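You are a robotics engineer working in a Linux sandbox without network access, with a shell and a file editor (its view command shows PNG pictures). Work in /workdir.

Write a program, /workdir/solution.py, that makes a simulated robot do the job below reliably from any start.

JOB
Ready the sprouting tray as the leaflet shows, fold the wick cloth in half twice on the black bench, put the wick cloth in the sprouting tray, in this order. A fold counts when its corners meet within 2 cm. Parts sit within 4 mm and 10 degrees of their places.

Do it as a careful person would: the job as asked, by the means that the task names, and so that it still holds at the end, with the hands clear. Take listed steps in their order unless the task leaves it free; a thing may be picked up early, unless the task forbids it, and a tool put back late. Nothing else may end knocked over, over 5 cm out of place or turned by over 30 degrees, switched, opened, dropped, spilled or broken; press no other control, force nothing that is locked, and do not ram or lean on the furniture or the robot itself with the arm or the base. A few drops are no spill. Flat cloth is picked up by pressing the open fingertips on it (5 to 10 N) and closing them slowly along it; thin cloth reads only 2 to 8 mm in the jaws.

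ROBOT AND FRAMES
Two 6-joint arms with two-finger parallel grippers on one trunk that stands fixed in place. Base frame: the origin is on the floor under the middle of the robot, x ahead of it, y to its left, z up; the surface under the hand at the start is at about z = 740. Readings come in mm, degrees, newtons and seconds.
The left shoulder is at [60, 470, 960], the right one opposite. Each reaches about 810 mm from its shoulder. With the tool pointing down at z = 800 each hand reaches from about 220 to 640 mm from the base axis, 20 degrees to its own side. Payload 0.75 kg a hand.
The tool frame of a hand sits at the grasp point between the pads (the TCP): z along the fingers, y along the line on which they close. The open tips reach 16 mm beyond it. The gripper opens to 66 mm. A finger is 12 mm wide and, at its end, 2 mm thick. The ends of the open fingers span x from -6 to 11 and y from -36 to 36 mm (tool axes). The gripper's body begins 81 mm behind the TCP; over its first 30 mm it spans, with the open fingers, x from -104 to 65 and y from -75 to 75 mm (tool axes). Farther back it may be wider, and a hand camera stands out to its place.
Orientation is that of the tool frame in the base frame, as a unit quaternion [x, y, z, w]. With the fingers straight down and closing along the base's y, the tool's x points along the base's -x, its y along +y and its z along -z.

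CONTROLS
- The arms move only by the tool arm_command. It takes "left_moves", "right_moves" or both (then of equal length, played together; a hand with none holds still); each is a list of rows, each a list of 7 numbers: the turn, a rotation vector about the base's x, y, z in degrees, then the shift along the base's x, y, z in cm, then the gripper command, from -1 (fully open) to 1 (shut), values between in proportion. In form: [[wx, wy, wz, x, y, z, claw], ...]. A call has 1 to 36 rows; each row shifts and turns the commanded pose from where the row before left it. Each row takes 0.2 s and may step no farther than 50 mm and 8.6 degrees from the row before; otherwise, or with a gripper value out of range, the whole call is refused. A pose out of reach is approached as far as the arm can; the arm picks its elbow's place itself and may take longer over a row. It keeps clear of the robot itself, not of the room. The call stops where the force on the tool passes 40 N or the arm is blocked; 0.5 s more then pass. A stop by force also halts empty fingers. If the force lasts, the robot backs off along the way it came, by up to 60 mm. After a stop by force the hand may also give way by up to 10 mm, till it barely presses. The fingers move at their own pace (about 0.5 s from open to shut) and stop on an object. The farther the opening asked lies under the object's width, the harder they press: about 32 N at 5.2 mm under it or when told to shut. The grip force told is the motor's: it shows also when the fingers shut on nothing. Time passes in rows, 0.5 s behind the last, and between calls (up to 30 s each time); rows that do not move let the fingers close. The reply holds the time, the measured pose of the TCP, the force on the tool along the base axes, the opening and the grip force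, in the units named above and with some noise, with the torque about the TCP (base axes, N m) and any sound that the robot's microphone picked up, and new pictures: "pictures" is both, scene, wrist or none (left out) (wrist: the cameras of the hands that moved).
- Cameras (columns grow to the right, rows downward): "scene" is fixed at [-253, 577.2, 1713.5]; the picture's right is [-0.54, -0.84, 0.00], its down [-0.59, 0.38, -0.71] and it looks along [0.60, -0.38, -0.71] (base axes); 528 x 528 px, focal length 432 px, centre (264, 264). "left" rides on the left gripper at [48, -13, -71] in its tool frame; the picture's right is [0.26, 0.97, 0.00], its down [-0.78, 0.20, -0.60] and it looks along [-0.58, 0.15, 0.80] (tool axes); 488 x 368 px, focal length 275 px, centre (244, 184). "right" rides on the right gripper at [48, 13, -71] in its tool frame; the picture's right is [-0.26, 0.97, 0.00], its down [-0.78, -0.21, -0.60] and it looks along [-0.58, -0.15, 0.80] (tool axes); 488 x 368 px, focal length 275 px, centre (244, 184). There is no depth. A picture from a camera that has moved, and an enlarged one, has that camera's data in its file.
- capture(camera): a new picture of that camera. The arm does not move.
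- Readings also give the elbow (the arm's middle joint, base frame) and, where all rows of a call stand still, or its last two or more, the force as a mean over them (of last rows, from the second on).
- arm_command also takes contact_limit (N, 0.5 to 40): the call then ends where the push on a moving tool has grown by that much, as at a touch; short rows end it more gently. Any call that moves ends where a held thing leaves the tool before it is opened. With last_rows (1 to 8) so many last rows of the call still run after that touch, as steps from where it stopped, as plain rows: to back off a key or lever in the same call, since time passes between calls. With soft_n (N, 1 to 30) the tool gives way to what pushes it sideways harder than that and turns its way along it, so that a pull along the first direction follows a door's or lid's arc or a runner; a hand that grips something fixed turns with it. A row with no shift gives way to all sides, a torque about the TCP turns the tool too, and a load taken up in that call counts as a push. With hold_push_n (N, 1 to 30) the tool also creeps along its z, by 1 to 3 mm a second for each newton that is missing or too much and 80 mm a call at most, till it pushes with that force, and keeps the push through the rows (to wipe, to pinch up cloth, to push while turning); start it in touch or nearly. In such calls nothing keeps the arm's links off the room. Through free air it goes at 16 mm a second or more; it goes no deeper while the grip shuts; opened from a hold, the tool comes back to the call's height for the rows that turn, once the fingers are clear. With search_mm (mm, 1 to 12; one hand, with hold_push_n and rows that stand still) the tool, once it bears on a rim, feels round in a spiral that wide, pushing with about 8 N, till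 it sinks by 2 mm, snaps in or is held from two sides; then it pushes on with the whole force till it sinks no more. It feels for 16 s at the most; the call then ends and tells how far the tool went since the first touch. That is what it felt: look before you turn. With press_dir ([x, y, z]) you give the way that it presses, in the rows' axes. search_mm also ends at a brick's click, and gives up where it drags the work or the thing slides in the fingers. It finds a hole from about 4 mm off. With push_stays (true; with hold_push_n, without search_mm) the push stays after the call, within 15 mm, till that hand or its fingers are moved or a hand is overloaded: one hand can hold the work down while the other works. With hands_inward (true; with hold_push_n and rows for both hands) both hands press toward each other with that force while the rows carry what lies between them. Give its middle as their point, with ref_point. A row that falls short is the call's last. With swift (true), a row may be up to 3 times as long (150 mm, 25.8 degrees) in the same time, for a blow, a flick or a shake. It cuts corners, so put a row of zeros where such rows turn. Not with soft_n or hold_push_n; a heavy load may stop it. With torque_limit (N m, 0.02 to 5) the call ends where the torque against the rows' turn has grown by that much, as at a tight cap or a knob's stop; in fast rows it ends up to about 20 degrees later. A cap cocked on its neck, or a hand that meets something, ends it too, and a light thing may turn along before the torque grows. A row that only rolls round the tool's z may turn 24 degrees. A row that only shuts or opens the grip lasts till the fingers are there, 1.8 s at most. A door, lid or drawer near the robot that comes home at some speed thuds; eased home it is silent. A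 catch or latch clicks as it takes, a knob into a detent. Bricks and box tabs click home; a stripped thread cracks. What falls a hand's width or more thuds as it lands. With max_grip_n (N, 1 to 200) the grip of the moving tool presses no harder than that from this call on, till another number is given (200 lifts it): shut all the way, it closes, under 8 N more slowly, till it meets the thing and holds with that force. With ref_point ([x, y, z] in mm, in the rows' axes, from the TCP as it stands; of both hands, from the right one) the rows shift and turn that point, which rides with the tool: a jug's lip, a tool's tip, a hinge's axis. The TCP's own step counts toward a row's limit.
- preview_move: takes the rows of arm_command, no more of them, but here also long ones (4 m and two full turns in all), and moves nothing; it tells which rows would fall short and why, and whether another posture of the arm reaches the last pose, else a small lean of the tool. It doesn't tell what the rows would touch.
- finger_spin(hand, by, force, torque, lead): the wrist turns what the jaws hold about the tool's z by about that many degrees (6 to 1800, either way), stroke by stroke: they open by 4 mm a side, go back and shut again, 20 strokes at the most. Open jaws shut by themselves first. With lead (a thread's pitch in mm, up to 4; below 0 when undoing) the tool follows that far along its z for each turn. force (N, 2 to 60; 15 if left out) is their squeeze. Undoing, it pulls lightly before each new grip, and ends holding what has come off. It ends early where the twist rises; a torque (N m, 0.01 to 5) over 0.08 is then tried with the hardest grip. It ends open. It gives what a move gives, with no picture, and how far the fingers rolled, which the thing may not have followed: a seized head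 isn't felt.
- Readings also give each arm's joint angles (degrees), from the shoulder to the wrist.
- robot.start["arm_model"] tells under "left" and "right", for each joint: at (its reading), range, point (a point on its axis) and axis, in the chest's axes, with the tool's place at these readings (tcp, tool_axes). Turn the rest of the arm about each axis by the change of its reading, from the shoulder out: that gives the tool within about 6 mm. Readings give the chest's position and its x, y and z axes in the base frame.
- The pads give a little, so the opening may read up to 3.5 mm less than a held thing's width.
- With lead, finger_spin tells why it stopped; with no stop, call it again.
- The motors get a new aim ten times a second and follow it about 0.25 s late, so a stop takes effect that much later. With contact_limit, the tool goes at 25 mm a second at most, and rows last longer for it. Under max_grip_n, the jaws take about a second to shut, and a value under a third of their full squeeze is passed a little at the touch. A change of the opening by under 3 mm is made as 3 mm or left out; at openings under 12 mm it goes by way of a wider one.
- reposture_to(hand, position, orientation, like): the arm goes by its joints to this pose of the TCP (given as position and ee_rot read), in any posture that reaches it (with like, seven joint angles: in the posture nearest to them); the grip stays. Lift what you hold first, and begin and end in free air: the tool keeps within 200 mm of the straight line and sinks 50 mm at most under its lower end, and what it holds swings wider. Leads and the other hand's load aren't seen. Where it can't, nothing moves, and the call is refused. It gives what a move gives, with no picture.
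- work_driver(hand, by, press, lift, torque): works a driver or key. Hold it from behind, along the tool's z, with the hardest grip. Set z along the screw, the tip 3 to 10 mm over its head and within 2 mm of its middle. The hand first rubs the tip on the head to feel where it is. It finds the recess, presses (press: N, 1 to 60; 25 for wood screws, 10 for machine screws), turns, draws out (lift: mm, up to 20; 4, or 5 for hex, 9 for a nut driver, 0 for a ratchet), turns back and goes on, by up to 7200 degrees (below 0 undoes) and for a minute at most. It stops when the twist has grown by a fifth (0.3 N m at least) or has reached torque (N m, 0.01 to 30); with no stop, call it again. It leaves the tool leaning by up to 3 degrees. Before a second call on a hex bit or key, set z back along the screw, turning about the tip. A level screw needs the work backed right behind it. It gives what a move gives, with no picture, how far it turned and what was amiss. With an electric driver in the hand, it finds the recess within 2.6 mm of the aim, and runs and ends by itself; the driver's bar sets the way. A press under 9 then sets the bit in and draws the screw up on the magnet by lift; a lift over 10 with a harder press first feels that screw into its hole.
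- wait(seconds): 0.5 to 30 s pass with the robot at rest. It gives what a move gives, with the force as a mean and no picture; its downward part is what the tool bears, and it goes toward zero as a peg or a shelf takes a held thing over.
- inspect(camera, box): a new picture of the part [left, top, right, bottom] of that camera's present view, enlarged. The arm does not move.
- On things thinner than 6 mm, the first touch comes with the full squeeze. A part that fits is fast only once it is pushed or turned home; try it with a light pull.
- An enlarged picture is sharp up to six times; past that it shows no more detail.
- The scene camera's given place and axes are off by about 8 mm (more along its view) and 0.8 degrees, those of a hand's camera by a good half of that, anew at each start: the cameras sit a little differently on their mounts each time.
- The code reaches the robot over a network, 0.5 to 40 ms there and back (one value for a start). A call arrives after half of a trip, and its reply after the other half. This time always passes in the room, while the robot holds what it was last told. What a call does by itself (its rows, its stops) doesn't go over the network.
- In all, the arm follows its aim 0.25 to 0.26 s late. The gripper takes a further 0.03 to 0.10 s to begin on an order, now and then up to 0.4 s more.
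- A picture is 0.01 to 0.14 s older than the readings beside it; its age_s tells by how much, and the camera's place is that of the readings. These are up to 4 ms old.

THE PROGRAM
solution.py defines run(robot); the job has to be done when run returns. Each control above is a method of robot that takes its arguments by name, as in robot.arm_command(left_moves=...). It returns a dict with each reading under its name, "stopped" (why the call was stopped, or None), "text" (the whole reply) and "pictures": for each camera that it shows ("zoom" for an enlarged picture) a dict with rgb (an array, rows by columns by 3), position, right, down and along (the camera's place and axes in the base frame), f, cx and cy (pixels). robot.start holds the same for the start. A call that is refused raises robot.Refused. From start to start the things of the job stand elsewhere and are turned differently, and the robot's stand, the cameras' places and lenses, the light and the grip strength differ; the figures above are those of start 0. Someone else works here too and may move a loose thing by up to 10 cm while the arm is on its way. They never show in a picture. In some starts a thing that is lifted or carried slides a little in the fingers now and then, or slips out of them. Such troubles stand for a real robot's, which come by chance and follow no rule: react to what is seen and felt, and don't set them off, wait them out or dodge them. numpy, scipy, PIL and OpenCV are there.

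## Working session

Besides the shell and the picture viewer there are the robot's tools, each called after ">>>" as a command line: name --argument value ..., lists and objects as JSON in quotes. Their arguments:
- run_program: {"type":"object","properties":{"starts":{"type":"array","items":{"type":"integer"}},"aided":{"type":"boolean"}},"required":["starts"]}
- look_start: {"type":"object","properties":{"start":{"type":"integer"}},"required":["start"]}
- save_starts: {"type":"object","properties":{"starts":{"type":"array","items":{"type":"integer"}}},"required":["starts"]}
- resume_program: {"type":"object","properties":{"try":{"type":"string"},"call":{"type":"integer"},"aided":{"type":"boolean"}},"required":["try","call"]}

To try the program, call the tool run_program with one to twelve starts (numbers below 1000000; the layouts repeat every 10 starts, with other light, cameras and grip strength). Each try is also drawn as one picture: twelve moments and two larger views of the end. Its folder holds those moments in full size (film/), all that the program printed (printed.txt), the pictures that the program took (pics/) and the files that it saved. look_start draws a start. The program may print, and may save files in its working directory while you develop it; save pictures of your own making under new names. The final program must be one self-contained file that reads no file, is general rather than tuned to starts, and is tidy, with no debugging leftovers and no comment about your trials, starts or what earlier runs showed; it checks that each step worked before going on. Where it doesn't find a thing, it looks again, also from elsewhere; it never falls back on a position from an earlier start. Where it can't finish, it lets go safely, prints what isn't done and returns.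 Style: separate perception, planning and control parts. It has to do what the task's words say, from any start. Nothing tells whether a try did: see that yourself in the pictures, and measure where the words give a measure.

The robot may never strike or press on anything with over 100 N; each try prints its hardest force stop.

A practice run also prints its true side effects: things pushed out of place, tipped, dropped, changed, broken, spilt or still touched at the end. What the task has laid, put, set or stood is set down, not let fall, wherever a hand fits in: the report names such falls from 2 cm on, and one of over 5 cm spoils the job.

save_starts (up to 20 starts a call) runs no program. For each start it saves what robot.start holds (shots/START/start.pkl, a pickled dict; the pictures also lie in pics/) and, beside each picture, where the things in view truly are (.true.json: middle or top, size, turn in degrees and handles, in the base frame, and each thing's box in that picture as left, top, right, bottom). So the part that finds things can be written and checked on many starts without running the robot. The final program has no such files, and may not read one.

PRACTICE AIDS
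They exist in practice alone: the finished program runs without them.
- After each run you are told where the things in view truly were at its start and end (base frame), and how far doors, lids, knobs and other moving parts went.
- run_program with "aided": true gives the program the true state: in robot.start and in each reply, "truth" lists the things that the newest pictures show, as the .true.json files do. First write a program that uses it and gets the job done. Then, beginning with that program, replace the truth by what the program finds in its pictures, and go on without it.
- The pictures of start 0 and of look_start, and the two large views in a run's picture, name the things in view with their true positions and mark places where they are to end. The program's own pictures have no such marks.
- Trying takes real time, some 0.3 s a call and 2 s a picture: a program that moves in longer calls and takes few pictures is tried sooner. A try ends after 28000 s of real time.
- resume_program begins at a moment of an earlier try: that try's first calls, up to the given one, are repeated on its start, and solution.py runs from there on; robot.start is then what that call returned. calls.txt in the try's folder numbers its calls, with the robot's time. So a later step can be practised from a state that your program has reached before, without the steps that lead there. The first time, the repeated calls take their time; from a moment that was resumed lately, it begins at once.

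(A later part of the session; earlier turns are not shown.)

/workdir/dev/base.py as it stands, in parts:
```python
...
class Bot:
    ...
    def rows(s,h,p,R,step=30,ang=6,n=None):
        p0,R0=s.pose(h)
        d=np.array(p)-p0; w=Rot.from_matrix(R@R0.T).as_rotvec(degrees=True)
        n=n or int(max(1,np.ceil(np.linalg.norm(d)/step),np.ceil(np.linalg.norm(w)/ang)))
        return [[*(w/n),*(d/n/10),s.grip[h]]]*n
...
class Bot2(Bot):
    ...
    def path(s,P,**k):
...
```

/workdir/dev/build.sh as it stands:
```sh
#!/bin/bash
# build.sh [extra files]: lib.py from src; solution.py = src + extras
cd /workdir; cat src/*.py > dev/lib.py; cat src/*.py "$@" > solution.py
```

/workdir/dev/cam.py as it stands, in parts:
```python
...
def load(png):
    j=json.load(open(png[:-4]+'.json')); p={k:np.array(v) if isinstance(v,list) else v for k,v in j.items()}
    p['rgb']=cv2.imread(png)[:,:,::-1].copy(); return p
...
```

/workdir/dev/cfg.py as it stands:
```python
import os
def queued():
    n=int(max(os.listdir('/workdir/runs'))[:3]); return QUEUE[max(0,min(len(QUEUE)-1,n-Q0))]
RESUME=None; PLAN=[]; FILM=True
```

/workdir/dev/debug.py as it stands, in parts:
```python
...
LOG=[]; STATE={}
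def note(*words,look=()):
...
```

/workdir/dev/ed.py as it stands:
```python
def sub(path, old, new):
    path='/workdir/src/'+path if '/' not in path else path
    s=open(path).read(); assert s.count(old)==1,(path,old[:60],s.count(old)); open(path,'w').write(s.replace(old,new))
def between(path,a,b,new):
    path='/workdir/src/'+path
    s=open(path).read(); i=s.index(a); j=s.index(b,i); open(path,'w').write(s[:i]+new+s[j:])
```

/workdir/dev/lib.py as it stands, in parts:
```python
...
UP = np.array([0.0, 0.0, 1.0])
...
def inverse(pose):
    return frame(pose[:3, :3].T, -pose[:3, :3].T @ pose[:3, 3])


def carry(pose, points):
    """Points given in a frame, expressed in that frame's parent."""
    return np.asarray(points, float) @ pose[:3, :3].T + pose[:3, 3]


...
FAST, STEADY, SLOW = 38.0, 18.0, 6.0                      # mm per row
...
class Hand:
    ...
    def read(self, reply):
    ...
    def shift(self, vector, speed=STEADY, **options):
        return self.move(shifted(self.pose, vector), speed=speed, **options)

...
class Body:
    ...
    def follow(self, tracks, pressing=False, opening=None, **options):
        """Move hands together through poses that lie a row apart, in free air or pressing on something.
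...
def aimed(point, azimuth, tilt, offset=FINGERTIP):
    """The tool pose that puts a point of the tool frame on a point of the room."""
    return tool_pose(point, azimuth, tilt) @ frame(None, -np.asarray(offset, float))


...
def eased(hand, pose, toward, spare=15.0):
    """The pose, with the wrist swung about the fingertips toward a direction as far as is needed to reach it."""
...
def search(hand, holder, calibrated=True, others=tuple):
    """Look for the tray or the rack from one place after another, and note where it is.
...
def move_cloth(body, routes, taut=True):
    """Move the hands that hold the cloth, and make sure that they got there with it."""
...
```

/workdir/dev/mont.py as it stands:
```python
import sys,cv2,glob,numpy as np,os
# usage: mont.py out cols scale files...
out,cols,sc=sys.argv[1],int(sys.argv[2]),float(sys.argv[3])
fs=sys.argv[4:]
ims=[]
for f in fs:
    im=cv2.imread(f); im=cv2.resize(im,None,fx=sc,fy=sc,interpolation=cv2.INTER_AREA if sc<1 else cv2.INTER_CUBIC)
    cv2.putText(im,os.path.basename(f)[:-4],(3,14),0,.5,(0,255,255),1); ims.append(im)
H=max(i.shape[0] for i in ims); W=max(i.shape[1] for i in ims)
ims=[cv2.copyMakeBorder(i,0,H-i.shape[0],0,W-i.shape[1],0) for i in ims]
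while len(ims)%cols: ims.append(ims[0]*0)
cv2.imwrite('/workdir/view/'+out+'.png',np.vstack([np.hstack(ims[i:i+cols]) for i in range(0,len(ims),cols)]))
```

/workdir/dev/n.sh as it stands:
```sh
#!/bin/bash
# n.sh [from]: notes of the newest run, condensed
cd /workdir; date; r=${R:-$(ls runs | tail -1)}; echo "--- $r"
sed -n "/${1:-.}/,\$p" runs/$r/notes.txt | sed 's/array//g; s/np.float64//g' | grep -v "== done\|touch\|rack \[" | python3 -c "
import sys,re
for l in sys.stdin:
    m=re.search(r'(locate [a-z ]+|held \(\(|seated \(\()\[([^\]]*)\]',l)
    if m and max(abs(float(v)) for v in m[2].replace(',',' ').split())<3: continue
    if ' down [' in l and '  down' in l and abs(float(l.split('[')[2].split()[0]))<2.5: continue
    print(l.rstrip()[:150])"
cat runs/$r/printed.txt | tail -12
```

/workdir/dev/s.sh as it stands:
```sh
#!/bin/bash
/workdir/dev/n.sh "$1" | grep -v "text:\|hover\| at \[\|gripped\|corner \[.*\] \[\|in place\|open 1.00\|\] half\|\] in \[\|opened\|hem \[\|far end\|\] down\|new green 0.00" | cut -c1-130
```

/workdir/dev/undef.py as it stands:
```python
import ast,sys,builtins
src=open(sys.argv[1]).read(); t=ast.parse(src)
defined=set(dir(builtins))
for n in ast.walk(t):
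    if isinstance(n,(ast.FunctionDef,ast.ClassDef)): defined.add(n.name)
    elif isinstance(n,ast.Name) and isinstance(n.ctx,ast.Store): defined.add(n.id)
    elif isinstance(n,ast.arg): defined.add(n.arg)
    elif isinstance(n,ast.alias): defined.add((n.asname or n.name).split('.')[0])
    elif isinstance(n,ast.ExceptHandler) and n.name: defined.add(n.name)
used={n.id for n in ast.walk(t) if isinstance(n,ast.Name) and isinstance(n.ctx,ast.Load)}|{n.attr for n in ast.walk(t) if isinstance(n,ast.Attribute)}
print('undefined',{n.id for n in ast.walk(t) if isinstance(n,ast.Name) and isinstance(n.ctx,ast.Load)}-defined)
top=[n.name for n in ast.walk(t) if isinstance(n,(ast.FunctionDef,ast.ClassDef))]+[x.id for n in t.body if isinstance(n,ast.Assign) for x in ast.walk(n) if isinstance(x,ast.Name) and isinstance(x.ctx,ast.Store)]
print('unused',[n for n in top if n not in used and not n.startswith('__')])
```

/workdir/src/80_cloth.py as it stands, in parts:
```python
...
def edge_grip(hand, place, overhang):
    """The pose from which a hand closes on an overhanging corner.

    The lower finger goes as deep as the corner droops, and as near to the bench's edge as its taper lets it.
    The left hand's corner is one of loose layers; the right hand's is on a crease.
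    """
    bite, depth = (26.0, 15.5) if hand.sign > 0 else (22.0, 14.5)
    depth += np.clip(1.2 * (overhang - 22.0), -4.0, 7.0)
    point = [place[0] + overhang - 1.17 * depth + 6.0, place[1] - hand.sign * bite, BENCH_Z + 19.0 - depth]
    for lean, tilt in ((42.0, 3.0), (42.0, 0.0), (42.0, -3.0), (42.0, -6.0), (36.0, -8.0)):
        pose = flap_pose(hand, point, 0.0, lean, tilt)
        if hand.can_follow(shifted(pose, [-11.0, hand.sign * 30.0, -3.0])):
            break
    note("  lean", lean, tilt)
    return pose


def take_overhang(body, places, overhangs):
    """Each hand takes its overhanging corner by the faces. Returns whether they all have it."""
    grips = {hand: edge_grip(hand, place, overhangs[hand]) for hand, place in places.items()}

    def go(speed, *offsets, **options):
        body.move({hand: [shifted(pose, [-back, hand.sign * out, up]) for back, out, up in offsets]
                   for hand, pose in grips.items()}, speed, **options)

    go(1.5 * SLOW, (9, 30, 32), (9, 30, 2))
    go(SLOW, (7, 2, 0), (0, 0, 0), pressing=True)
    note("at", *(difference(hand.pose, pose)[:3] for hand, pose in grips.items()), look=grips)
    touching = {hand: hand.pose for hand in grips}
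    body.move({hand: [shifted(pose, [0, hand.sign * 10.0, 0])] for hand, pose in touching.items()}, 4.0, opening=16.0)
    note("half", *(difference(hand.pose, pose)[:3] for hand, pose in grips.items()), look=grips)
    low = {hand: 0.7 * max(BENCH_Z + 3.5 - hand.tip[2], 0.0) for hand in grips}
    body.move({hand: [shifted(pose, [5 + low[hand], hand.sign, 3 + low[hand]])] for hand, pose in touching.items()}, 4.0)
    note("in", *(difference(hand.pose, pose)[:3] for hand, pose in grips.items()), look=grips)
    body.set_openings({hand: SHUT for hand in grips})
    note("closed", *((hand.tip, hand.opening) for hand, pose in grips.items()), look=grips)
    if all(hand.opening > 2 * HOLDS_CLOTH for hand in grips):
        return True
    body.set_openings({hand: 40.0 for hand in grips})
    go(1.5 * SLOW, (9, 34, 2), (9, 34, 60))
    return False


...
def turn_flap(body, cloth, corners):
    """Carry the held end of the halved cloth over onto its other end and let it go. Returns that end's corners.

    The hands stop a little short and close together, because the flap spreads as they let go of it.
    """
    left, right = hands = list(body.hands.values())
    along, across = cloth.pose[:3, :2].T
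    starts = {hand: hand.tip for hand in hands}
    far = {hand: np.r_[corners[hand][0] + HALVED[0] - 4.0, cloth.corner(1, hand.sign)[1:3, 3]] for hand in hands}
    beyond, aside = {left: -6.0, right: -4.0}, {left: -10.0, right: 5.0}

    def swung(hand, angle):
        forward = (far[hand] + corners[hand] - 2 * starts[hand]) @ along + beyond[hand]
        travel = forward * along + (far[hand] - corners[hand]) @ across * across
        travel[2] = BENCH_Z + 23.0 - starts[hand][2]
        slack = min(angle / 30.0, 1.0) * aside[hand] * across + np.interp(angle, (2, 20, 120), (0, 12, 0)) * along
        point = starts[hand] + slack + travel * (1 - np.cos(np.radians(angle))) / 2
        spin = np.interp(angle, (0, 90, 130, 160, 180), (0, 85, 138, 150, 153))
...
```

```bash
cd /workdir && cp src/80_cloth.py dev/old_80_cloth_v10.py && cd dev && python3 - <<'E'
from ed import *
sub('80_cloth.py',"beyond, aside = {left: -6.0, right: -4.0}, {left: -10.0, right: 5.0}","beyond, aside = {left: -6.0, right: -4.0}, {left: -13.5, right: 13.5}")
sub('80_cloth.py',"""    bite, depth = (26.0, 15.5) if hand.sign > 0 else (22.0, 14.5)
    depth += np.clip(1.2 * (overhang - 22.0), -4.0, 7.0)
""","""    bite, depths = (26.0, (11.0, 13.0, 19.5, 22.5)) if hand.sign > 0 else (22.0, (10.5, 14.5, 18.5, 21.5))
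    depth = np.interp(overhang, (18.5, 22.0, 25.5, 28.0), depths)
""")
sub('80_cloth.py',"[5 + low[hand], hand.sign, 3 + low[hand]]","[6 + hand.sign + low[hand], hand.sign, 3 + low[hand]]")
E
cd .. && cat src/50_control.py && dev/build.sh dev/debug.py dev/cfg.py && python3 dev/undef.py solution.py
```

```text
# ============================================================================
# Control: moving the hands
# ============================================================================

PLAY = np.array([0.27, 0.72, 0.38, 0.15, 0.18, 0.1])     # a joint's lag behind its command, by friction
STIFFNESS = np.array([0.75, 4.0, 3.5, 0.18, 0.65, 0.18])  # N m per degree
FAST, STEADY, SLOW = 38.0, 18.0, 6.0                      # mm per row
SHUT = 0.0
OUT_OF_REACH = "out of reach"


def span(a, b):
    """How far apart two poses are, with a degree counting as 5.5 mm."""
    step = difference(b, a)
    return max(np.linalg.norm(step[:3]), 5.5 * np.linalg.norm(step[3:]), 1e-3)


def spaced(routes, speed):
    """Poses, one for each row, along routes that are travelled together with a gentle start and stop."""
    legs = np.max([[span(a, b) for a, b in zip(route, route[1:])] for route in routes], 0)
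    marks = np.r_[0.0, np.cumsum(legs)]
    count = int(np.ceil(marks[-1] / speed)) + (marks[-1] > 0.6 * speed) + (marks[-1] > 3 * speed)
    pace = np.minimum(np.minimum(np.arange(count) + 0.7, count - 0.5 - np.arange(count)) / 2.0, 1.0)
    rows = [[] for _ in routes]
    for done in np.cumsum(pace) / pace.sum() * marks[-1]:
        leg = min(np.searchsorted(marks, done) - 1, len(legs) - 1)
        for route, poses in zip(routes, rows):
            poses.append(nudged(route[leg], difference(route[leg + 1], route[leg]) * (done - marks[leg]) / legs[leg]))
    return rows


class Hand:
    """One arm with its gripper and camera. All its poses are true ones, not readings."""

    def __init__(self, body, side):
        self.body, self.side = body, side
        self.sign = 1.0 if side == "left" else -1.0
        self.model = ArmModel(body.robot.start, side)
        self.slack = np.zeros(6)      # where in the friction's play each joint's command lies
        self.sag = np.zeros(6)        # what is added to the commands to bear the load
        self.strain = np.zeros(6)     # how far the commands lie beyond something that the hand presses on
        self.load = 0.0
        self.aperture = FULL_OPENING
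        self.read(body.robot.start)

    def read(self, reply):
        rough = np.array(reply[self.side + "_joint angles"], float)[ArmModel.JOINTS]
        joints = self.model.refined(rough, stated_tool(reply, self.side))
        if self.strain.any():
            self.strain = self.strain - (joints - self.joints)
        self.joints = joints
        self.opening = float(reply[self.side + "_width"])
        self.force = np.array(reply[self.side + "_ft_force"], float)

    @property
    def pose(self):
        return self.model.true_pose(self.joints)

    @property
    def tip(self):
        return carry(self.pose, FINGERTIP)

    def commands(self, poses):
        """Joint commands, from the present one on, that overcome friction and load along the poses."""
        joints, slack = self.joints, self.slack
        commands = [joints + slack + self.sag + self.strain]
        for pose in poses:
            previous, joints = joints, self.model.reading_for(pose, joints)
            slack = np.clip(slack + 8.0 * (joints - previous), -PLAY, PLAY)
            lever = np.degrees(self.model.forward(joints, True)[1][2]) / 1000.0
            self.sag = self.load * lever / STIFFNESS
            commands.append(joints + slack + self.sag)
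        self.slack = slack
        return commands

    def can_follow(self, *poses):
        """Whether the robot would go through the poses, which it does not where it would come too near itself."""
        joints = [self.joints]
        for pose in poses:
            joints.append(self.model.reading_for(pose, joints[-1]))
        aims = [self.model.forward(each) for each in joints]
        rows = [self.body.row(difference(b, a), self.aperture) for a, b in zip(aims, aims[1:])]
        return "fall short" not in self.body.robot.preview_move(**{self.side + "_moves": rows})["text"]

    def picture(self, data):
        picture = Picture(data, self.pose @ self.model.mount)
        picture.tool, picture.joints = self.pose, self.joints
        picture.hide_fingers(self.opening)
        return picture

    def look(self, window=None):
        """A new picture; with a window (left, top, right, bottom) an enlarged one."""
        if window is None:
            return self.picture(self.body.call("capture", camera=self.side)["pictures"][self.side])
        box = [int(edge) for edge in window]
        return self.picture(self.body.call("inspect", camera=self.side, box=box)["pictures"]["zoom"])

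    def move(self, *poses, speed=FAST, **options):
        return self.body.move({self: poses}, speed, **options)

    def shift(self, vector, speed=STEADY, **options):
        return self.move(shifted(self.pose, vector), speed=speed, **options)

    def set_opening(self, opening, rows=1):
        self.body.set_openings({self: opening}, rows)

    def settle(self, pose, point=FINGERTIP, level=1.8, height=2.5):
        """Bring a point that rides with the tool to where it is in the pose; the wrist does the last of it."""
        goal = carry(pose, point)
        for attempt in range(6):
            now = self.pose
            miss = goal - carry(now, point)
            askew = np.linalg.norm(difference(pose, now)[3:])
            lenience = 1.0 + 0.15 * attempt
            if abs(miss[2]) > height * lenience or np.linalg.norm(miss[:2]) > 4.0 or askew > 2.0 * lenience:
                stopped = self.move(pose, speed=STEADY)
            elif np.linalg.norm(miss[:2]) > level * lenience:
                wrist = now[:3, 3] - self.model.hand_length * now[:3, 2]
                lever = carry(now, point) - wrist
                step = np.r_[miss[:2], -(miss[:2] @ lever[:2]) / lever[2]]
                turn = np.degrees(np.cross(lever, step)) / (lever @ lever)
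                stopped = self.move(turned(now, turn, wrist), speed=STEADY)
            else:
                return True
            if stopped:
                break
        return False


class Body:
    """Both hands, and the calls to the robot."""

    def __init__(self, robot):
        self.robot = robot
        self.hands = {side: Hand(self, side) for side in ("left", "right")}

    def call(self, control, **arguments):
        reply = getattr(self.robot, control)(**arguments)
        for hand in self.hands.values():
            if hand.side + "_position" in reply:
                hand.read(reply)
        return reply

    def move(self, routes, speed=FAST, **options):
        """Move hands together through their poses, passing over rows that lie just out of reach.

        Returns why the move was stopped, or None.
        """
        tracks = dict(zip(routes, spaced([[hand.pose, *poses] for hand, poses in routes.items()], speed)))
        for _ in range(4):
            stopped = self.follow(tracks, **options)
            if stopped != OUT_OF_REACH:
                break
            gaps = sum(np.array([span(hand.pose, pose) for pose in poses]) for hand, poses in tracks.items())
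            if gaps[-1] < 25.0:
                return None
            tracks = {hand: poses[min(gaps.argmin() + 2, len(poses) - 1):] for hand, poses in tracks.items()}
        return stopped

    def follow(self, tracks, pressing=False, opening=None, **options):
        """Move hands together through poses that lie a row apart, in free air or pressing on something.

        If an opening is given, the fingers go to it on the way.
        """
        before = {hand: (hand.joints, hand.slack) for hand in tracks}
        steps, goals = {}, {}
        for hand, poses in tracks.items():
            commands = hand.commands(poses)
            goals[hand] = commands[-1] - hand.slack - hand.sag
            aims = [hand.model.forward(joints) for joints in commands]
            steps[hand] = np.array([difference(b, a) for a, b in zip(aims, aims[1:])])
        pieces = np.max([np.maximum(np.linalg.norm(s[:, :3], axis=1) / 49.0, np.linalg.norm(s[:, 3:], axis=1) / 8.4)
                         for s in steps.values()], 0).astype(int) + 1
        rows = {}
        for hand, some in steps.items():
            widths = np.linspace(hand.aperture, hand.aperture if opening is None else opening, pieces.sum() + 1)
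            rows[hand] = list(map(self.row, np.repeat(some / pieces[:, None], pieces, 0), widths[1:]))
            hand.aperture = widths[-1]
        stopped = self.send(rows, **options)
        for hand, (joints, slack) in before.items():
            moved = hand.joints - joints
            short = np.zeros(6) if stopped else goals[hand] - hand.joints
            hand.strain = short * pressing
            stuck = (np.abs(moved) < 0.08) & (not pressing)
            hand.slack = np.where(stuck, np.clip(hand.slack + short, -0.85 * PLAY, 0.85 * PLAY), hand.slack)
        return stopped

    def set_openings(self, openings, count=1):
        rows = {hand: [self.row(np.zeros(6), width) for width in np.linspace(hand.aperture, opening, count + 1)[1:]]
                for hand, opening in openings.items()}
        for hand, opening in openings.items():
            hand.aperture = opening
        self.send(rows)
        if any(opening == SHUT and hand.opening > 60 for hand, opening in openings.items()):
            self.call("wait", seconds=0.5)

    def pinch(self, hands, push):
        """Press the open fingertips on what is under them and close them slowly along it."""
        for _ in range(3):
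            for hand in hands:
                hand.load = -push
            self.follow({hand: [hand.pose] * 2 for hand in hands}, pressing=True)
            count = max(int((max(hand.opening for hand in hands) - 14.0) / 7.0) + 1, 1)
            rows = {}
            for hand in hands:
                widths = np.linspace(hand.opening, min(hand.opening, 14.0), count + 1)[1:]
                rows[hand] = [self.row(np.zeros(6), width) for width in (*widths, SHUT)]
            stopped = self.send(rows)
            for hand in hands:
                hand.load, hand.aperture = 0.0, max(hand.opening, 12.0) if stopped else SHUT
            if not stopped:
                return

    def send(self, rows, **options):
        for first in range(0, len(next(iter(rows.values()))), 36):
            moves = {hand.side + "_moves": some[first:first + 36] for hand, some in rows.items()}
            reply = self.call("arm_command", **moves, **options)
            stopped = reply["stopped"] or (OUT_OF_REACH if OUT_OF_REACH in reply["text"] else None)
            if stopped:
                for hand in rows:
                    hand.slack, hand.sag, hand.strain = np.zeros((3, 6))
                return stopped
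        return None

    @staticmethod
    def row(step, opening):
        claw = np.clip(1.0 - 2.0 * opening / FULL_OPENING, -1.0, 1.0)
        return [float(value) for value in (*step[3:], *(step[:3] / 10.0), claw)]


undefined {'Q0', 'QUEUE'}
unused ['run', 'truth', 'run', 'queued', 'queued']
```

>>> run_program --starts '[18]' --aided true

```text
start 18: the program ran to its end; ended at 382 s after 265 calls; force stops 0; side effects: none; picture: runs/107_start18/film.png
truly, at the start (base frame, mm): sprouting tray middle [460.0, -405.0, 753.0], turned -78.0 degrees; drip feeder middle [722.0, 267.0, 789.0], turned -78.0 degrees; dial thermometer middle [534.0, 227.0, 769.0], turned -78.0 degrees; name stake middle [628.0, 247.0, 774.0], turned -78.0 degrees; moisture meter middle [581.0, 237.0, 769.0], turned -78.0 degrees; drip feeder middle [675.0, 257.0, 789.0], turned -78.0 degrees; wick cloth middle [486.0, -56.0, 740.0], its own corners [[325.0, 97.0, 741.0], [333.0, -206.0, 741.0], [637.0, -203.0, 741.0], [629.0, 99.0, 741.0]], 100% lying open; black bench top [615.0, -95.0, 740.0], turned -90.0 degrees; sprouting tray top [439.0, -410.0, 744.0], turned -78.0 degrees; leaflet middle [765.0, -194.0, 873.0], turned -92.0 degrees
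truly, at the end (base frame, mm): sprouting tray middle [461.0, -405.0, 753.0], turned -77.0 degrees; drip feeder middle [548.0, -291.0, 789.0], turned -77.0 degrees; dial thermometer middle [558.0, -336.0, 769.0], turned -77.0 degrees; name stake middle [568.0, -380.0, 774.0], turned -76.0 degrees; moisture meter middle [578.0, -425.0, 769.0], turned -77.0 degrees; drip feeder middle [589.0, -470.0, 789.0], turned -78.0 degrees; wick cloth middle [424.0, -406.0, 747.0], its own corners [[338.0, -359.0, 745.0], [344.0, -334.0, 745.0], [347.0, -334.0, 746.0], [355.0, -350.0, 747.0]], 28% lying open; black bench top [615.0, -95.0, 740.0], turned -90.0 degrees; sprouting tray top [440.0, -410.0, 744.0], turned -77.0 degrees; socket block middle [628.0, 245.0, 753.0], turned -78.0 degrees
```

```bash
cd /workdir && dev/s.sh | awk '/== first/{f=1} f' | head -120; ls runs/107_start18/pics | tail -50
```

```text
[163 224s] == first
[165 229s] bench edge 269.50
[168 232s] cloth [482.8 -56.5 741.5] 1.00 1.00
[177 250s] pinched (([-1.8, -2.3, -2.1]), 2.8) (([ 0.8, -0.6, -1.2]), 2.0)
[178 256s] moved [ 2.2 -3.1  0.6  1.1  0.3 -1.3] [ 0.8  4.5 -9.6 -0.3  0.4  1.2]
[179 256s]    TRUE [[559,241,756],[663,-43,756],[673,-46,767],[579,241,770]] top 904 open 0.12 spread 309
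[180 260s] moved [ 1.4 -1.6  6.1  0.6 -0.5 -1. ] [-1.2  3.  -3.   0.2  0.   0.9]
[181 260s]    TRUE [[531,242,741],[634,-43,741],[633,-47,741],[529,236,742]] top 777 open 0.50 spread 306
[185 268s] pressed [-2.3  1.1 -3.2 -0.1  0.2  0.1] [ 5.3 -5.3 11.5]
[186 273s] swung [540.7 -99.1 749.7] [306.1 -16.9 741.5] [305.1 -25.7 744.5] [-3.3 11.3 10.3]
[187 273s]    TRUE [[249,63,739],[549,32,741],[554,30,741],[254,58,740]] top 762 open 0.51 spread 307
[190 277s]    TRUE [[248,63,739],[549,31,741],[554,30,741],[254,58,740]] top 755 open 0.53 spread 308
[190 277s] == second
[192 284s] folded [400.5 -26.  741.5] -6.32 1.00
[192 284s] by length 12.30
[197 293s]   overhang left [250.   64.6 741.5] 267.50 [285.5  57.2 741.5] 17.51
[198 293s]   overhang right [249.7 -92.7 741.5] 266.00 [284.  -87.  741.5] 16.25
[199 293s]   lean 42.00 3.00
[200 293s]   lean 42.00 3.00
[203 298s]    TRUE [[248,59,739],[549,31,741],[554,30,741],[253,57,741]] top 755 open 0.52 spread 307
[206 300s]    TRUE [[251,57,755],[549,31,741],[554,30,741],[255,55,754]] top 758 open 0.52 spread 304
[209 301s]    TRUE [[253,53,761],[549,31,741],[554,30,741],[256,52,760]] top 761 open 0.52 spread 302
[210 301s]    TRUE [[253,53,761],[549,31,741],[554,30,741],[256,51,760]] top 761 open 0.52 spread 302
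[212 302s]    TRUE [[253,48,764],[542,29,741],[547,27,741],[257,47,764]] top 764 open 0.50 spread 295
[213 302s] closed (([260.9,  33.6, 747.5]), 2.0) (([255.6, -69.1, 746.8]), 2.1)
[215 314s] moved [-2.7 -1.1 -8.1  2.3  0.9 -0.7] [-1.8  1.6 -6.9 -2.5  0.6  0.9]
[216 314s]    TRUE [[476,11,858],[532,35,741],[537,34,741],[469,17,852]] top 858 open 0.28 spread 70
[218 317s] moved [-2.5  0.3 -7.8  2.5  1.1 -0.1] [-3.7  3.8 -6.  -2.4  1.   0.8]
[219 317s]    TRUE [[517,15,775],[523,37,741],[528,38,741],[508,19,771]] top 775 open 0.27 spread 28
[220 317s] landed (([513.2,   0.7, 754.7]), ([515.9,  -0.1, 763. ])) (([547.6, -79.1, 756.5]), ([551.7, -82.5, 763. ]))
[222 319s]    TRUE [[516,25,773],[523,37,741],[528,38,741],[513,23,768]] top 773 open 0.27 spread 21
[225 321s]    TRUE [[520,44,744],[523,43,741],[527,43,741],[520,38,743]] top 765 open 0.28 spread 9
[226 321s] backed [509.6  28.4 766.7] [ 544.9 -107.1  770.3]
[228 323s] == put
[230 330s] folded [483.4 -52.6 741.5] 21.93 0.93
[231 330s] laid [120.6 339.3] 9.22
[233 334s]   fold [416.4 -92.5 741.5]
[237 345s] pinched (([-0.3, -2.3, -1.6]), 6.8)
[238 345s]    TRUE [[501,38,743],[509,35,741],[513,36,741],[505,30,743]] top 763 open 0.27 spread 12
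[238 345s] held [416.1 -94.7 742. ]
[239 352s] moved [ 1.3  3.   1.7  0.5  1.5 -0. ]
[240 352s]    TRUE [[311,-154,743],[318,-138,741],[319,-134,741],[324,-149,743]] top 818 open 0.23 spread 22
[240 352s] gate [ 411.  -244.3  802.7]
[241 352s]    TRUE [[311,-154,743],[318,-138,741],[319,-134,741],[324,-150,743]] top 818 open 0.23 spread 22
[242 356s] moved [-4.4  2.7  0.9  0.4  0.7  0.4]
[246 362s]    TRUE [[338,-359,745],[344,-334,745],[347,-334,746],[355,-350,747]] top 764 open 0.28 spread 27
[246 362s] folded [ 428.4 -410.9  741.5] 95.62 0.80
[247 362s] laid [-11.9   1.9] 82.91
[248 362s] == return
246_right.json
246_right.png
248_left.json
248_left.png
249_right.json
249_right.png
252_left.json
252_left.png
253_right.json
253_right.png
256_left.json
256_left.png
257_right.json
257_right.png
259_left.json
259_left.png
260_right.json
260_right.png
262_left.json
262_left.png
263_right.json
263_right.png
265_zoom.json
265_zoom.png
267_right.json
267_right.png
268_scene.json
268_scene.png
270_right.json
270_right.png
275_right.json
275_right.png
278_right.json
278_right.png
279_scene.json
279_scene.png
284_right.json
284_right.png
285_scene.json
285_scene.png
286_zoom.json
286_zoom.png
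289_left.json
289_left.png
291_left.json
291_left.png
301_left.json
301_left.png
302_zoom.json
302_zoom.png
```

View /workdir/runs/107_start18/film.png

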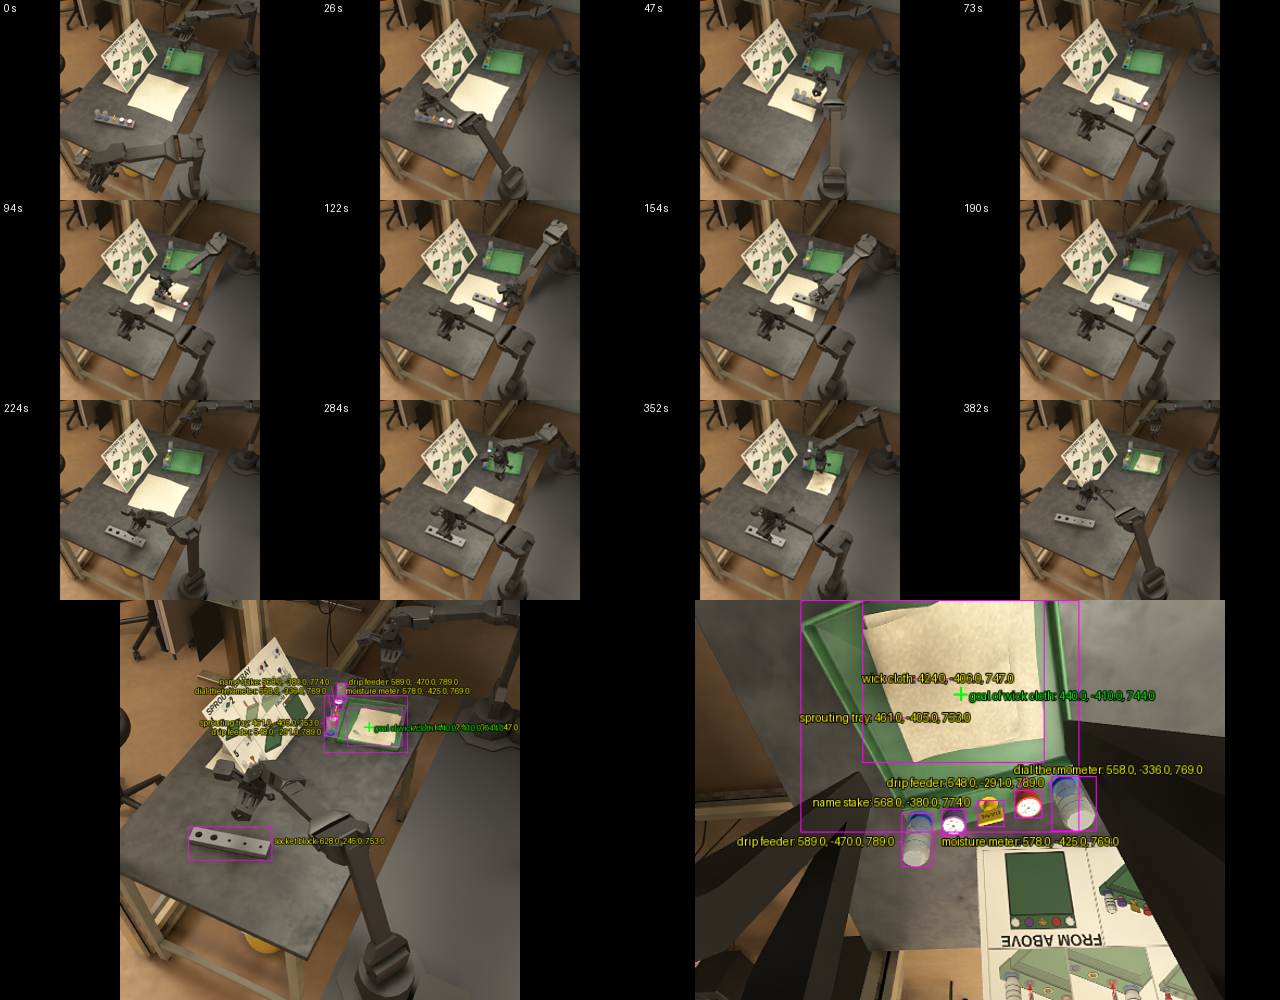

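```bash
cd /workdir && cat > dev/shift.py <<'E'
import re,sys,glob,os,numpy as np
np.set_printoptions(precision=0,suppress=True,linewidth=200)
for d in sorted(glob.glob('/workdir/runs/*')):
    if int(os.path.basename(d)[:3])<int(sys.argv[1]) or not os.path.exists(d+'/notes.txt'): continue
    L=open(d+'/notes.txt').read().split('\n')
    if not any('== put' in l for l in L): continue
    last=None; out=[]; put=False; yaw=None; rows=[]
    for l in L:
        m=re.search(r'TRUE (\S+) top',l)
        if m: last=np.array(eval(m.group(1)),float)
        if '== put' in l: put=True
        if not put or last is None: continue
        m=re.search(r'\] folded \[([^\]]*)\] (\S+)',l)
        if m:
            mid=np.array(m.group(1).split(),float); v=last.mean(0)[:2]-mid[:2]; yaw=np.degrees(np.arctan2(v[1],v[0]))-45; rows.append(('folded',last,yaw))
        m=re.search(r'\] (held|gate) \[([^\]]*)\]',l)
        if m:
            tip=np.array(m.group(2).split(),float); v=last.mean(0)[:2]-tip[:2]; rows.append((m.group(1),last,np.degrees(np.arctan2(v[1],v[0]))-(38 if m.group(1)=='held' else 45)))
    print(os.path.basename(d))
    for n,c,y in rows:
        a=np.radians(y); R=np.array([[np.cos(a),np.sin(a)],[-np.sin(a),np.cos(a)]]); q=(c[:,:2]-c[:,:2].mean(0))@R.T
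        print('   %-7s yaw %4.0f along %s across %s z %s spread %.0f'%(n,y,q[:,0],q[:,1],c[:,2]-740,np.linalg.norm(c[:,None,:2]-c[:,:2],axis=-1).max()))
E
python3 dev/shift.py 80; ls runs/107_start18/pics | grep -E "^2[0-9][0-9]_.*png" | tr '\n' ' '
```

```text
080_start17
   folded  yaw -100 along [-15.  18.  -3.  -1.] across [  7.  -6.  13. -14.] z [ 5. 14. 22.  5.] spread 35
081_start17
   folded  yaw  -85 along [ 1. -0.  2. -2.] across [ 7. -8. -1.  3.] z [1. 7. 2. 2.] spread 15
   held    yaw  -61 along [ 4. -4.  1. -1.] across [ 6. -9. -2.  4.] z [1. 7. 2. 2.] spread 17
   gate    yaw   41 along [ 3. -1.  0. -2.] across [ 12. -20.   1.   7.] z [1. 6. 3. 2.] spread 33
   folded  yaw    2 along [-2.  8. -0. -5.] across [ 16. -20.   0.   4.] z [ 5. 11.  7.  6.] spread 38
092_start6
   folded  yaw  -89 along [ 1. -8.  8. -0.] across [ 3. -8.  7. -3.] z [ 1. 11.  7.  2.] spread 22
   held    yaw  -67 along [  3. -12.  10.  -0.] across [ 4. -8.  5. -1.] z [ 1. 11.  6.  2.] spread 26
   gate    yaw   12 along [  3. -11.   7.   1.] across [  6. -16.   9.   1.] z [ 1. 12.  6.  2.] spread 30
   folded  yaw   17 along [  4. -10.   5.   1.] across [  5. -17.  10.   2.] z [ 5. 15. 10.  6.] spread 31
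093_start8
   folded  yaw    9 along [  9. -13.  -9.  12.] across [-2. -1. -1.  4.] z [2. 1. 1. 1.] spread 26
   held    yaw    3 along [  9. -12.  -8.  12.] across [ 2. -4. -2.  3.] z [2. 1. 1. 1.] spread 25
   gate    yaw   83 along [ 4. -9. -6. 11.] across [ 6. -4. -4.  2.] z [2. 0. 1. 1.] spread 20
   folded  yaw   96 along [ 0. -5. -4.  8.] across [ 7. -3. -3. -1.] z [7. 5. 5. 7.] spread 12
094_start16
   folded  yaw   19 along [ 4. -7.  1.  3.] across [ 4. -5. -4.  5.] z [8. 1. 1. 4.] spread 14
   held    yaw   14 along [ 1. -6.  2.  3.] across [ 5. -6. -5.  6.] z [7. 1. 1. 4.] spread 15
   gate    yaw   94 along [ 2. -7.  2.  3.] across [ 8. -8. -6.  6.] z [7. 1. 1. 4.] spread 17
   folded  yaw   96 along [ 1. -7.  1.  4.] across [10. -8. -7.  5.] z [7. 5. 6. 7.] spread 19
095_start9
   folded  yaw    4 along [ 6. -3.  5. -9.] across [-5. -0.  0.  4.] z [13.  1.  2.  3.] spread 17
   held    yaw   -4 along [ 5. -3.  5. -8.] across [-2. -1.  0.  2.] z [10.  1.  2.  2.] spread 14
   gate    yaw  101 along [ 8. -6.  2. -5.] across [ 2. -3. -0.  1.] z [2. 1. 2. 3.] spread 15
   folded  yaw  111 along [ 3. -7. -3.  6.] across [ 5. -1.  0. -4.] z [8. 5. 5. 8.] spread 14
100_start1
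   folded  yaw    0 along [ 2. -8. -4.  9.] across [-20.   7.   8.   5.] z [17.  1.  2.  8.] spread 29
   folded  yaw    2 along [ 2. -8. -4.  9.] across [-20.   7.   8.   5.] z [17.  1.  2.  8.] spread 29
   folded  yaw    2 along [ 2. -8. -4.  9.] across [-20.   7.   8.   5.] z [17.  1.  2.  8.] spread 29
   folded  yaw    0 along [ 2. -7. -3.  9.] across [-18.   7.   8.   4.] z [16.  1.  2.  6.] spread 27
   held    yaw   -1 along [ 0. -6. -2.  8.] across [-17.   6.   7.   4.] z [16.  1.  2.  6.] spread 24
   gate    yaw   79 along [-25.   1.   4.  20.] across [ 1. -0.  1. -2.] z [13.  1.  2.  8.] spread 45
   folded  yaw   99 along [-31.   4.   5.  21.] across [ 19.  -2.  -2. -16.] z [16.  5.  5. 23.] spread 63
101_start2
   folded  yaw   22 along [-81.  21.  21.  39.] across [-50.  34.  34. -17.] z [5. 1. 2. 3.] spread 132
   held    yaw    2 along [-54.   6.   5.  43.] across [-81.  41.  41.  -2.] z [4. 1. 2. 4.] spread 136
   gate    yaw   81 along [-44.   2.   0.  41.] across [-54.  32.  31. -10.] z [61.  1.  2.  5.] spread 98
   folded  yaw   78 along [  8.  -5. -20.  17.] across [  6.  11.  13. -31.] z [5. 5. 6. 9.] spread 58
102_start2
   folded  yaw   15 along [  7. -12.  -8.  13.] across [-16.   9.  11.  -5.] z [10.  1.  2.  1.] spread 31
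   held    yaw    7 along [  8. -12.  -8.  13.] across [-11.   6.   8.  -4.] z [7. 1. 2. 1.] spread 27
   gate    yaw   75 along [  7. -13.  -7.  13.] across [-6.  4.  6. -4.] z [5. 1. 2. 1.] spread 27
   folded  yaw   73 along [ 5. -9. -7. 10.] across [-0.  2.  4. -6.] z [8. 5. 6. 7.] spread 21
103_start2
   folded  yaw   13 along [-1. -4.  0.  5.] across [ 3. -3. -2.  2.] z [12.  1.  2.  3.] spread 9
   held    yaw    6 along [-2. -5.  0.  6.] across [ 6. -4. -4.  1.] z [9. 1. 1. 1.] spread 12
   gate    yaw   81 along [-2. -4.  0.  6.] across [ 7. -4. -4.  1.] z [9. 1. 1. 1.] spread 12
   folded  yaw   78 along [-3. -1. -1.  5.] across [12. -5. -7. -1.] z [5. 5. 5. 6.] spread 19
104_start14
   folded  yaw   11 along [ 10. -13.  -7.  10.] across [ 1.  2.  0. -4.] z [1. 1. 1. 1.] spread 24
   held    yaw    2 along [  9. -13.  -7.  11.] across [ 1.  1. -0. -3.] z [1. 1. 1. 1.] spread 24
   gate    yaw   91 along [  6. -11.  -6.  11.] across [ 4. -1. -1. -3.] z [1. 1. 1. 1.] spread 22
   folded  yaw   86 along [ 4. -6. -5.  7.] across [ 5.  1. -1. -4.] z [5. 5. 5. 6.] spread 14
105_start15
   folded  yaw   13 along [ 5. -1.  4. -8.] across [-3.  2.  2. -1.] z [7. 1. 2. 5.] spread 13
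   held    yaw    6 along [ 7. -4.  1. -5.] across [-2.  2.  2. -2.] z [6. 1. 2. 3.] spread 12
   gate    yaw  113 along [ 9. -6. -1. -2.] across [-2.  2.  2. -3.] z [3. 1. 2. 3.] spread 15
   folded  yaw  115 along [ 4. -2. -3.  1.] across [ 2. -1.  2. -3.] z [8. 5. 6. 7.] spread 7
106_start26
   folded  yaw   12 along [10. -5.  4. -9.] across [-6.  4.  3. -2.] z [19.  1.  1.  3.] spread 20
   held    yaw    4 along [11. -5.  3. -9.] across [-3.  3.  4. -4.] z [18.  1.  1.  3.] spread 19
   gate    yaw   96 along [12. -8.  1. -5.] across [-0.  2.  2. -3.] z [11.  1.  1.  3.] spread 20
   folded  yaw   99 along [ 2. -6. -4.  8.] across [ 5.  1.  2. -7.] z [10.  5.  6.  9.] spread 16
107_start18
   folded  yaw   23 along [-2.  1.  5. -4.] across [ 3.  1. -1. -3.] z [4. 1. 1. 3.] spread 9
   held    yaw   17 along [-5.  2.  6. -3.] across [ 5. -0. -1. -4.] z [3. 1. 1. 3.] spread 12
   gate    yaw   88 along [-11.   6.  10.  -5.] across [ 7.  0. -1. -6.] z [3. 1. 1. 3.] spread 22
   folded  yaw   96 along [-14.  10.  10.  -7.] across [10.  1. -2. -8.] z [5. 5. 6. 7.] spread 27
202_left.png 203_right.png 212_zoom.png 214_zoom.png 221_zoom.png 224_zoom.png 227_right.png 232_left.png 233_right.png 238_left.png 239_right.png 242_left.png 243_right.png 245_left.png 246_right.png 248_left.png 249_right.png 252_left.png 253_right.png 256_left.png 257_right.png 259_left.png 260_right.png 262_left.png 263_right.png 265_zoom.png 267_right.png 268_scene.png 270_right.png 275_right.png 278_right.png 279_scene.png 284_right.png 285_scene.png 286_zoom.png 289_left.png 291_left.png 
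```

```bash
cd /workdir && P=runs/107_start18/pics && python3 dev/mont.py a 3 1 $P/265_zoom.png $P/267_right.png $P/270_right.png $P/275_right.png $P/278_right.png $P/284_right.png
```

```text
(no output)
```

View /workdir/view/a.png

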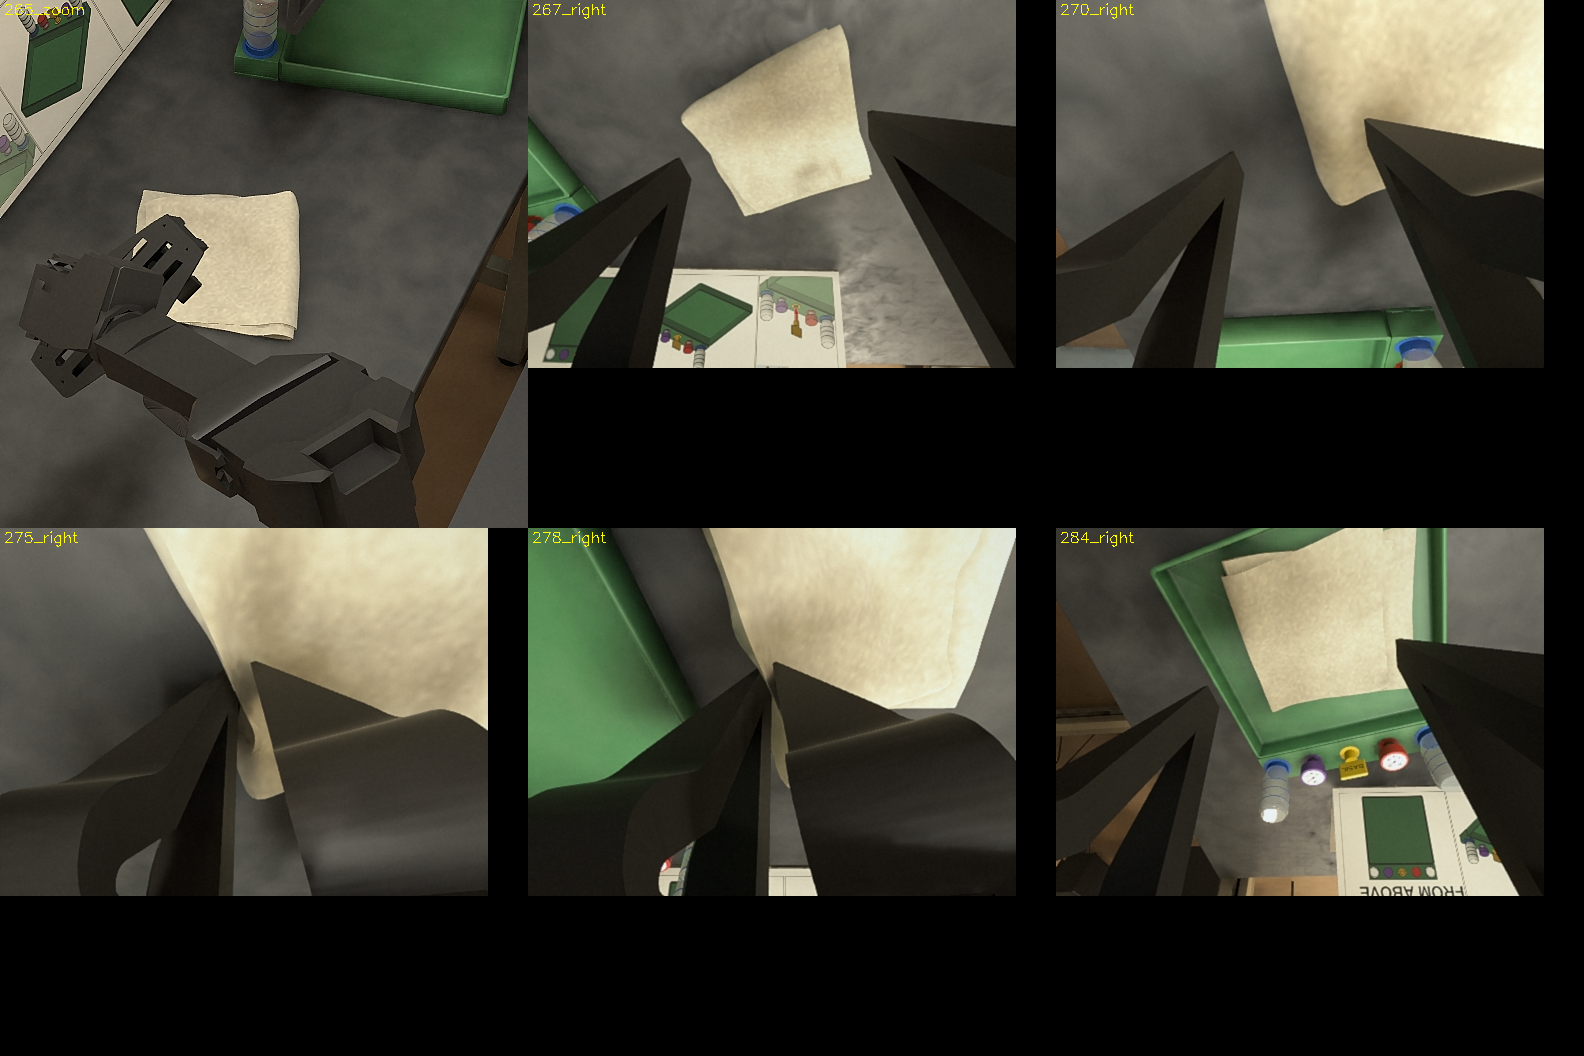

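```bash
cd /workdir && cat > /tmp/op.py <<'E'
import pickle,sys,glob,re,numpy as np
np.set_printoptions(precision=1,suppress=True,linewidth=200)
for n in ['093','094','095','102','103','104','105','106','107']:
    d=glob.glob('/workdir/runs/%s_*'%n)[0]
    L=open(d+'/notes.txt').read().split('\n'); LOG=pickle.load(open(d+'/log.pkl','rb'))
    base=int(re.match(r'\[(\d+)',L[0]).group(1))
    i=[int(re.match(r'\[(\d+)',l).group(1)) for l in L if '] held' in l][-1]-base
    print(n,[(LOG[k][0][:3],LOG[k][2].get('right_width'),LOG[k][2].get('right_gripper_force')) for k in range(i-2,i+7) if LOG[k][0]=='arm_command'])
    print('    ',[l for l in L if '] pinched' in l][-1])
E
python3 /tmp/op.py
```

```text
093 [('arm', 46.1, 0.8), ('arm', 7.9, 7.7), ('arm', 5.5, 2.1), ('arm', 5.5, 2.1), ('arm', 5.8, 2.0), ('arm', 39.6, 0.1)]
     [139 202s] pinched (array([ 3.1, -0.7, -2.4]), 7.9)
094 [('arm', 45.4, 0.1), ('arm', 3.4, 8.8), ('arm', 2.7, 5.4), ('arm', 2.7, 6.4), ('arm', 39.5, 0.0), ('arm', 39.5, 0.1)]
     [136 199s] pinched (array([ 4.2, -2.5, -3.2]), 3.4)
095 [('arm', 45.1, 0.1), ('arm', 5.9, 13.2), ('arm', 2.4, 32.6), ('arm', 2.4, 33.5), ('arm', 2.4, 33.1), ('arm', 39.8, 0.1)]
     [133 202s] pinched (array([ 4.7, -2.4, -1.7]), 5.9)
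102 [('arm', 46.1, 0.2), ('arm', 2.5, 33.6), ('arm', 2.4, 32.3), ('arm', 2.4, 32.8), ('arm', 40.5, 0.2), ('arm', 40.5, 0.0)]
     [263 366s] pinched (array([ 1.1, -3.2, -0.9]), 2.5)
103 [('arm', 45.5, 0.0), ('arm', 5.0, 7.8), ('arm', 3.9, 3.6), ('arm', 3.9, 3.2), ('arm', 39.9, 0.0), ('arm', 39.9, 0.2)]
     [264 364s] pinched (array([ 1.6, -2.6, -1.1]), 5.0)
104 [('arm', 45.9, 0.1), ('arm', 8.2, 9.7), ('arm', 2.6, 33.5), ('arm', 2.6, 33.1), ('arm', 39.6, 0.0), ('arm', 39.6, 0.1)]
     [290 409s] pinched (array([-0.5, -0.7, -0.2]), 8.2)
105 [('arm', 45.9, 0.1), ('arm', 6.6, 9.5), ('arm', 1.8, 33.3), ('arm', 1.8, 32.9), ('arm', 1.8, 33.0), ('arm', 39.6, 0.0)]
     [251 381s] pinched (array([ 1.4, -3.9, -1.6]), 6.6)
106 [('arm', 45.6, 0.0), ('arm', 4.9, 14.7), ('arm', 2.7, 24.0), ('arm', 2.7, 23.8), ('arm', 2.7, 24.1), ('arm', 39.5, 0.1)]
     [250 354s] pinched (array([ 1. , -0.7, -3.4]), 4.9)
107 [('arm', 46.1, 0.7), ('arm', 6.8, 9.0), ('arm', 2.9, 25.4), ('arm', 2.9, 24.9), ('arm', 39.8, 0.0), ('arm', 39.8, 0.0)]
     [237 345s] pinched (array([-0.3, -2.3, -1.6]), 6.8)
```

```bash
cd /workdir && ls runs/107_start18/ && python3 -c "
import pickle,sys
sys.path.insert(0,'dev')
print(pickle.load(open('runs/107_start18/ck_second.pkl','rb'))[1])" && sed -n 225,232p runs/107_start18/calls.txt | cut -c1-150 && cat >> dev/cfg.py <<'E'
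RESUME=('107_start18','second'); PLAN=['put']; FILM=False
def draw_into_basin(hand, basin, tray_moved):
    start, gate = carry(inverse(basin), hand.tip), np.array([6.0, 165.0])
    def drawing(x, y, height):
        return eased(hand, basin @ aimed([x, y, height], 0.0, 0.0), [-1, -0.5, 0])
    def see(n): note(n, hand.tip, hand.opening, LOG[-1][2].get('right_gripper_force'), look=[hand])
    hand.body.follow({hand: [hand.pose] * 3}); see('relieved')
    hand.shift(UP*8, SLOW); see('lifted')
    move_cloth(hand.body, {hand: [drawing(*(0.55 * start[:2] + 0.45 * gate), 24)]}, taut=False); see('mid')
    move_cloth(hand.body, {hand: [drawing(*gate, 58)]}, taut=False); see('gate')
    for y, height in ((80, 58), (20, 32), (-25, 12), (-60, 7)):
        move_cloth(hand.body, {hand: [drawing(gate[0], y, height)]}, taut=False); see('y%d'%y)
E
dev/build.sh dev/debug.py dev/cfg.py
```

```text
calls.txt
ck_feeder1.pkl
ck_feeder2.pkl
ck_fetch.pkl
ck_first.pkl
ck_park.pkl
ck_purple.pkl
ck_put.pkl
ck_red.pkl
ck_return.pkl
ck_second.pkl
ck_stake.pkl
ck_survey.pkl
film
film.png
log.pkl
notes.txt
pics
printed.txt
solution.py
228
225 321.1 s capture
226 321.2 s capture
227 323.3 s arm_command
228 323.3 s inspect
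229 330.1 s arm_command
230 330.2 s capture
231 330.3 s capture
232 333.8 s arm_command
```

>>> resume_program --try "107_start18" --call 228 --aided true

```text
start 18: the program ran to its end; ended at 364 s after 31 calls; force stops 0; side effects: none; picture: runs/108_start18/film.png
truly, at the start (base frame, mm): sprouting tray middle [460.0, -405.0, 753.0], turned -78.0 degrees; drip feeder middle [722.0, 267.0, 789.0], turned -78.0 degrees; dial thermometer middle [534.0, 227.0, 769.0], turned -78.0 degrees; name stake middle [628.0, 247.0, 774.0], turned -78.0 degrees; moisture meter middle [581.0, 237.0, 769.0], turned -78.0 degrees; drip feeder middle [675.0, 257.0, 789.0], turned -78.0 degrees; wick cloth middle [486.0, -56.0, 740.0], its own corners [[325.0, 97.0, 741.0], [333.0, -206.0, 741.0], [637.0, -203.0, 741.0], [629.0, 99.0, 741.0]], 100% lying open; black bench top [615.0, -95.0, 740.0], turned -90.0 degrees; sprouting tray top [439.0, -410.0, 744.0], turned -78.0 degrees; leaflet middle [765.0, -194.0, 873.0], turned -92.0 degrees
truly, at the end (base frame, mm): sprouting tray middle [461.0, -405.0, 753.0], turned -77.0 degrees; drip feeder middle [548.0, -291.0, 789.0], turned -77.0 degrees; dial thermometer middle [558.0, -336.0, 769.0], turned -77.0 degrees; name stake middle [568.0, -380.0, 774.0], turned -76.0 degrees; moisture meter middle [578.0, -425.0, 769.0], turned -77.0 degrees; drip feeder middle [589.0, -470.0, 789.0], turned -78.0 degrees; wick cloth middle [425.0, -415.0, 748.0], its own corners [[333.0, -366.0, 745.0], [344.0, -352.0, 745.0], [344.0, -350.0, 745.0], [349.0, -361.0, 747.0]], 27% lying open; black bench top [615.0, -95.0, 740.0], turned -90.0 degrees; sprouting tray top [440.0, -410.0, 744.0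], turned -77.0 degrees; socket block middle [519.0, 310.0, 753.0], turned -89.0 degrees
```

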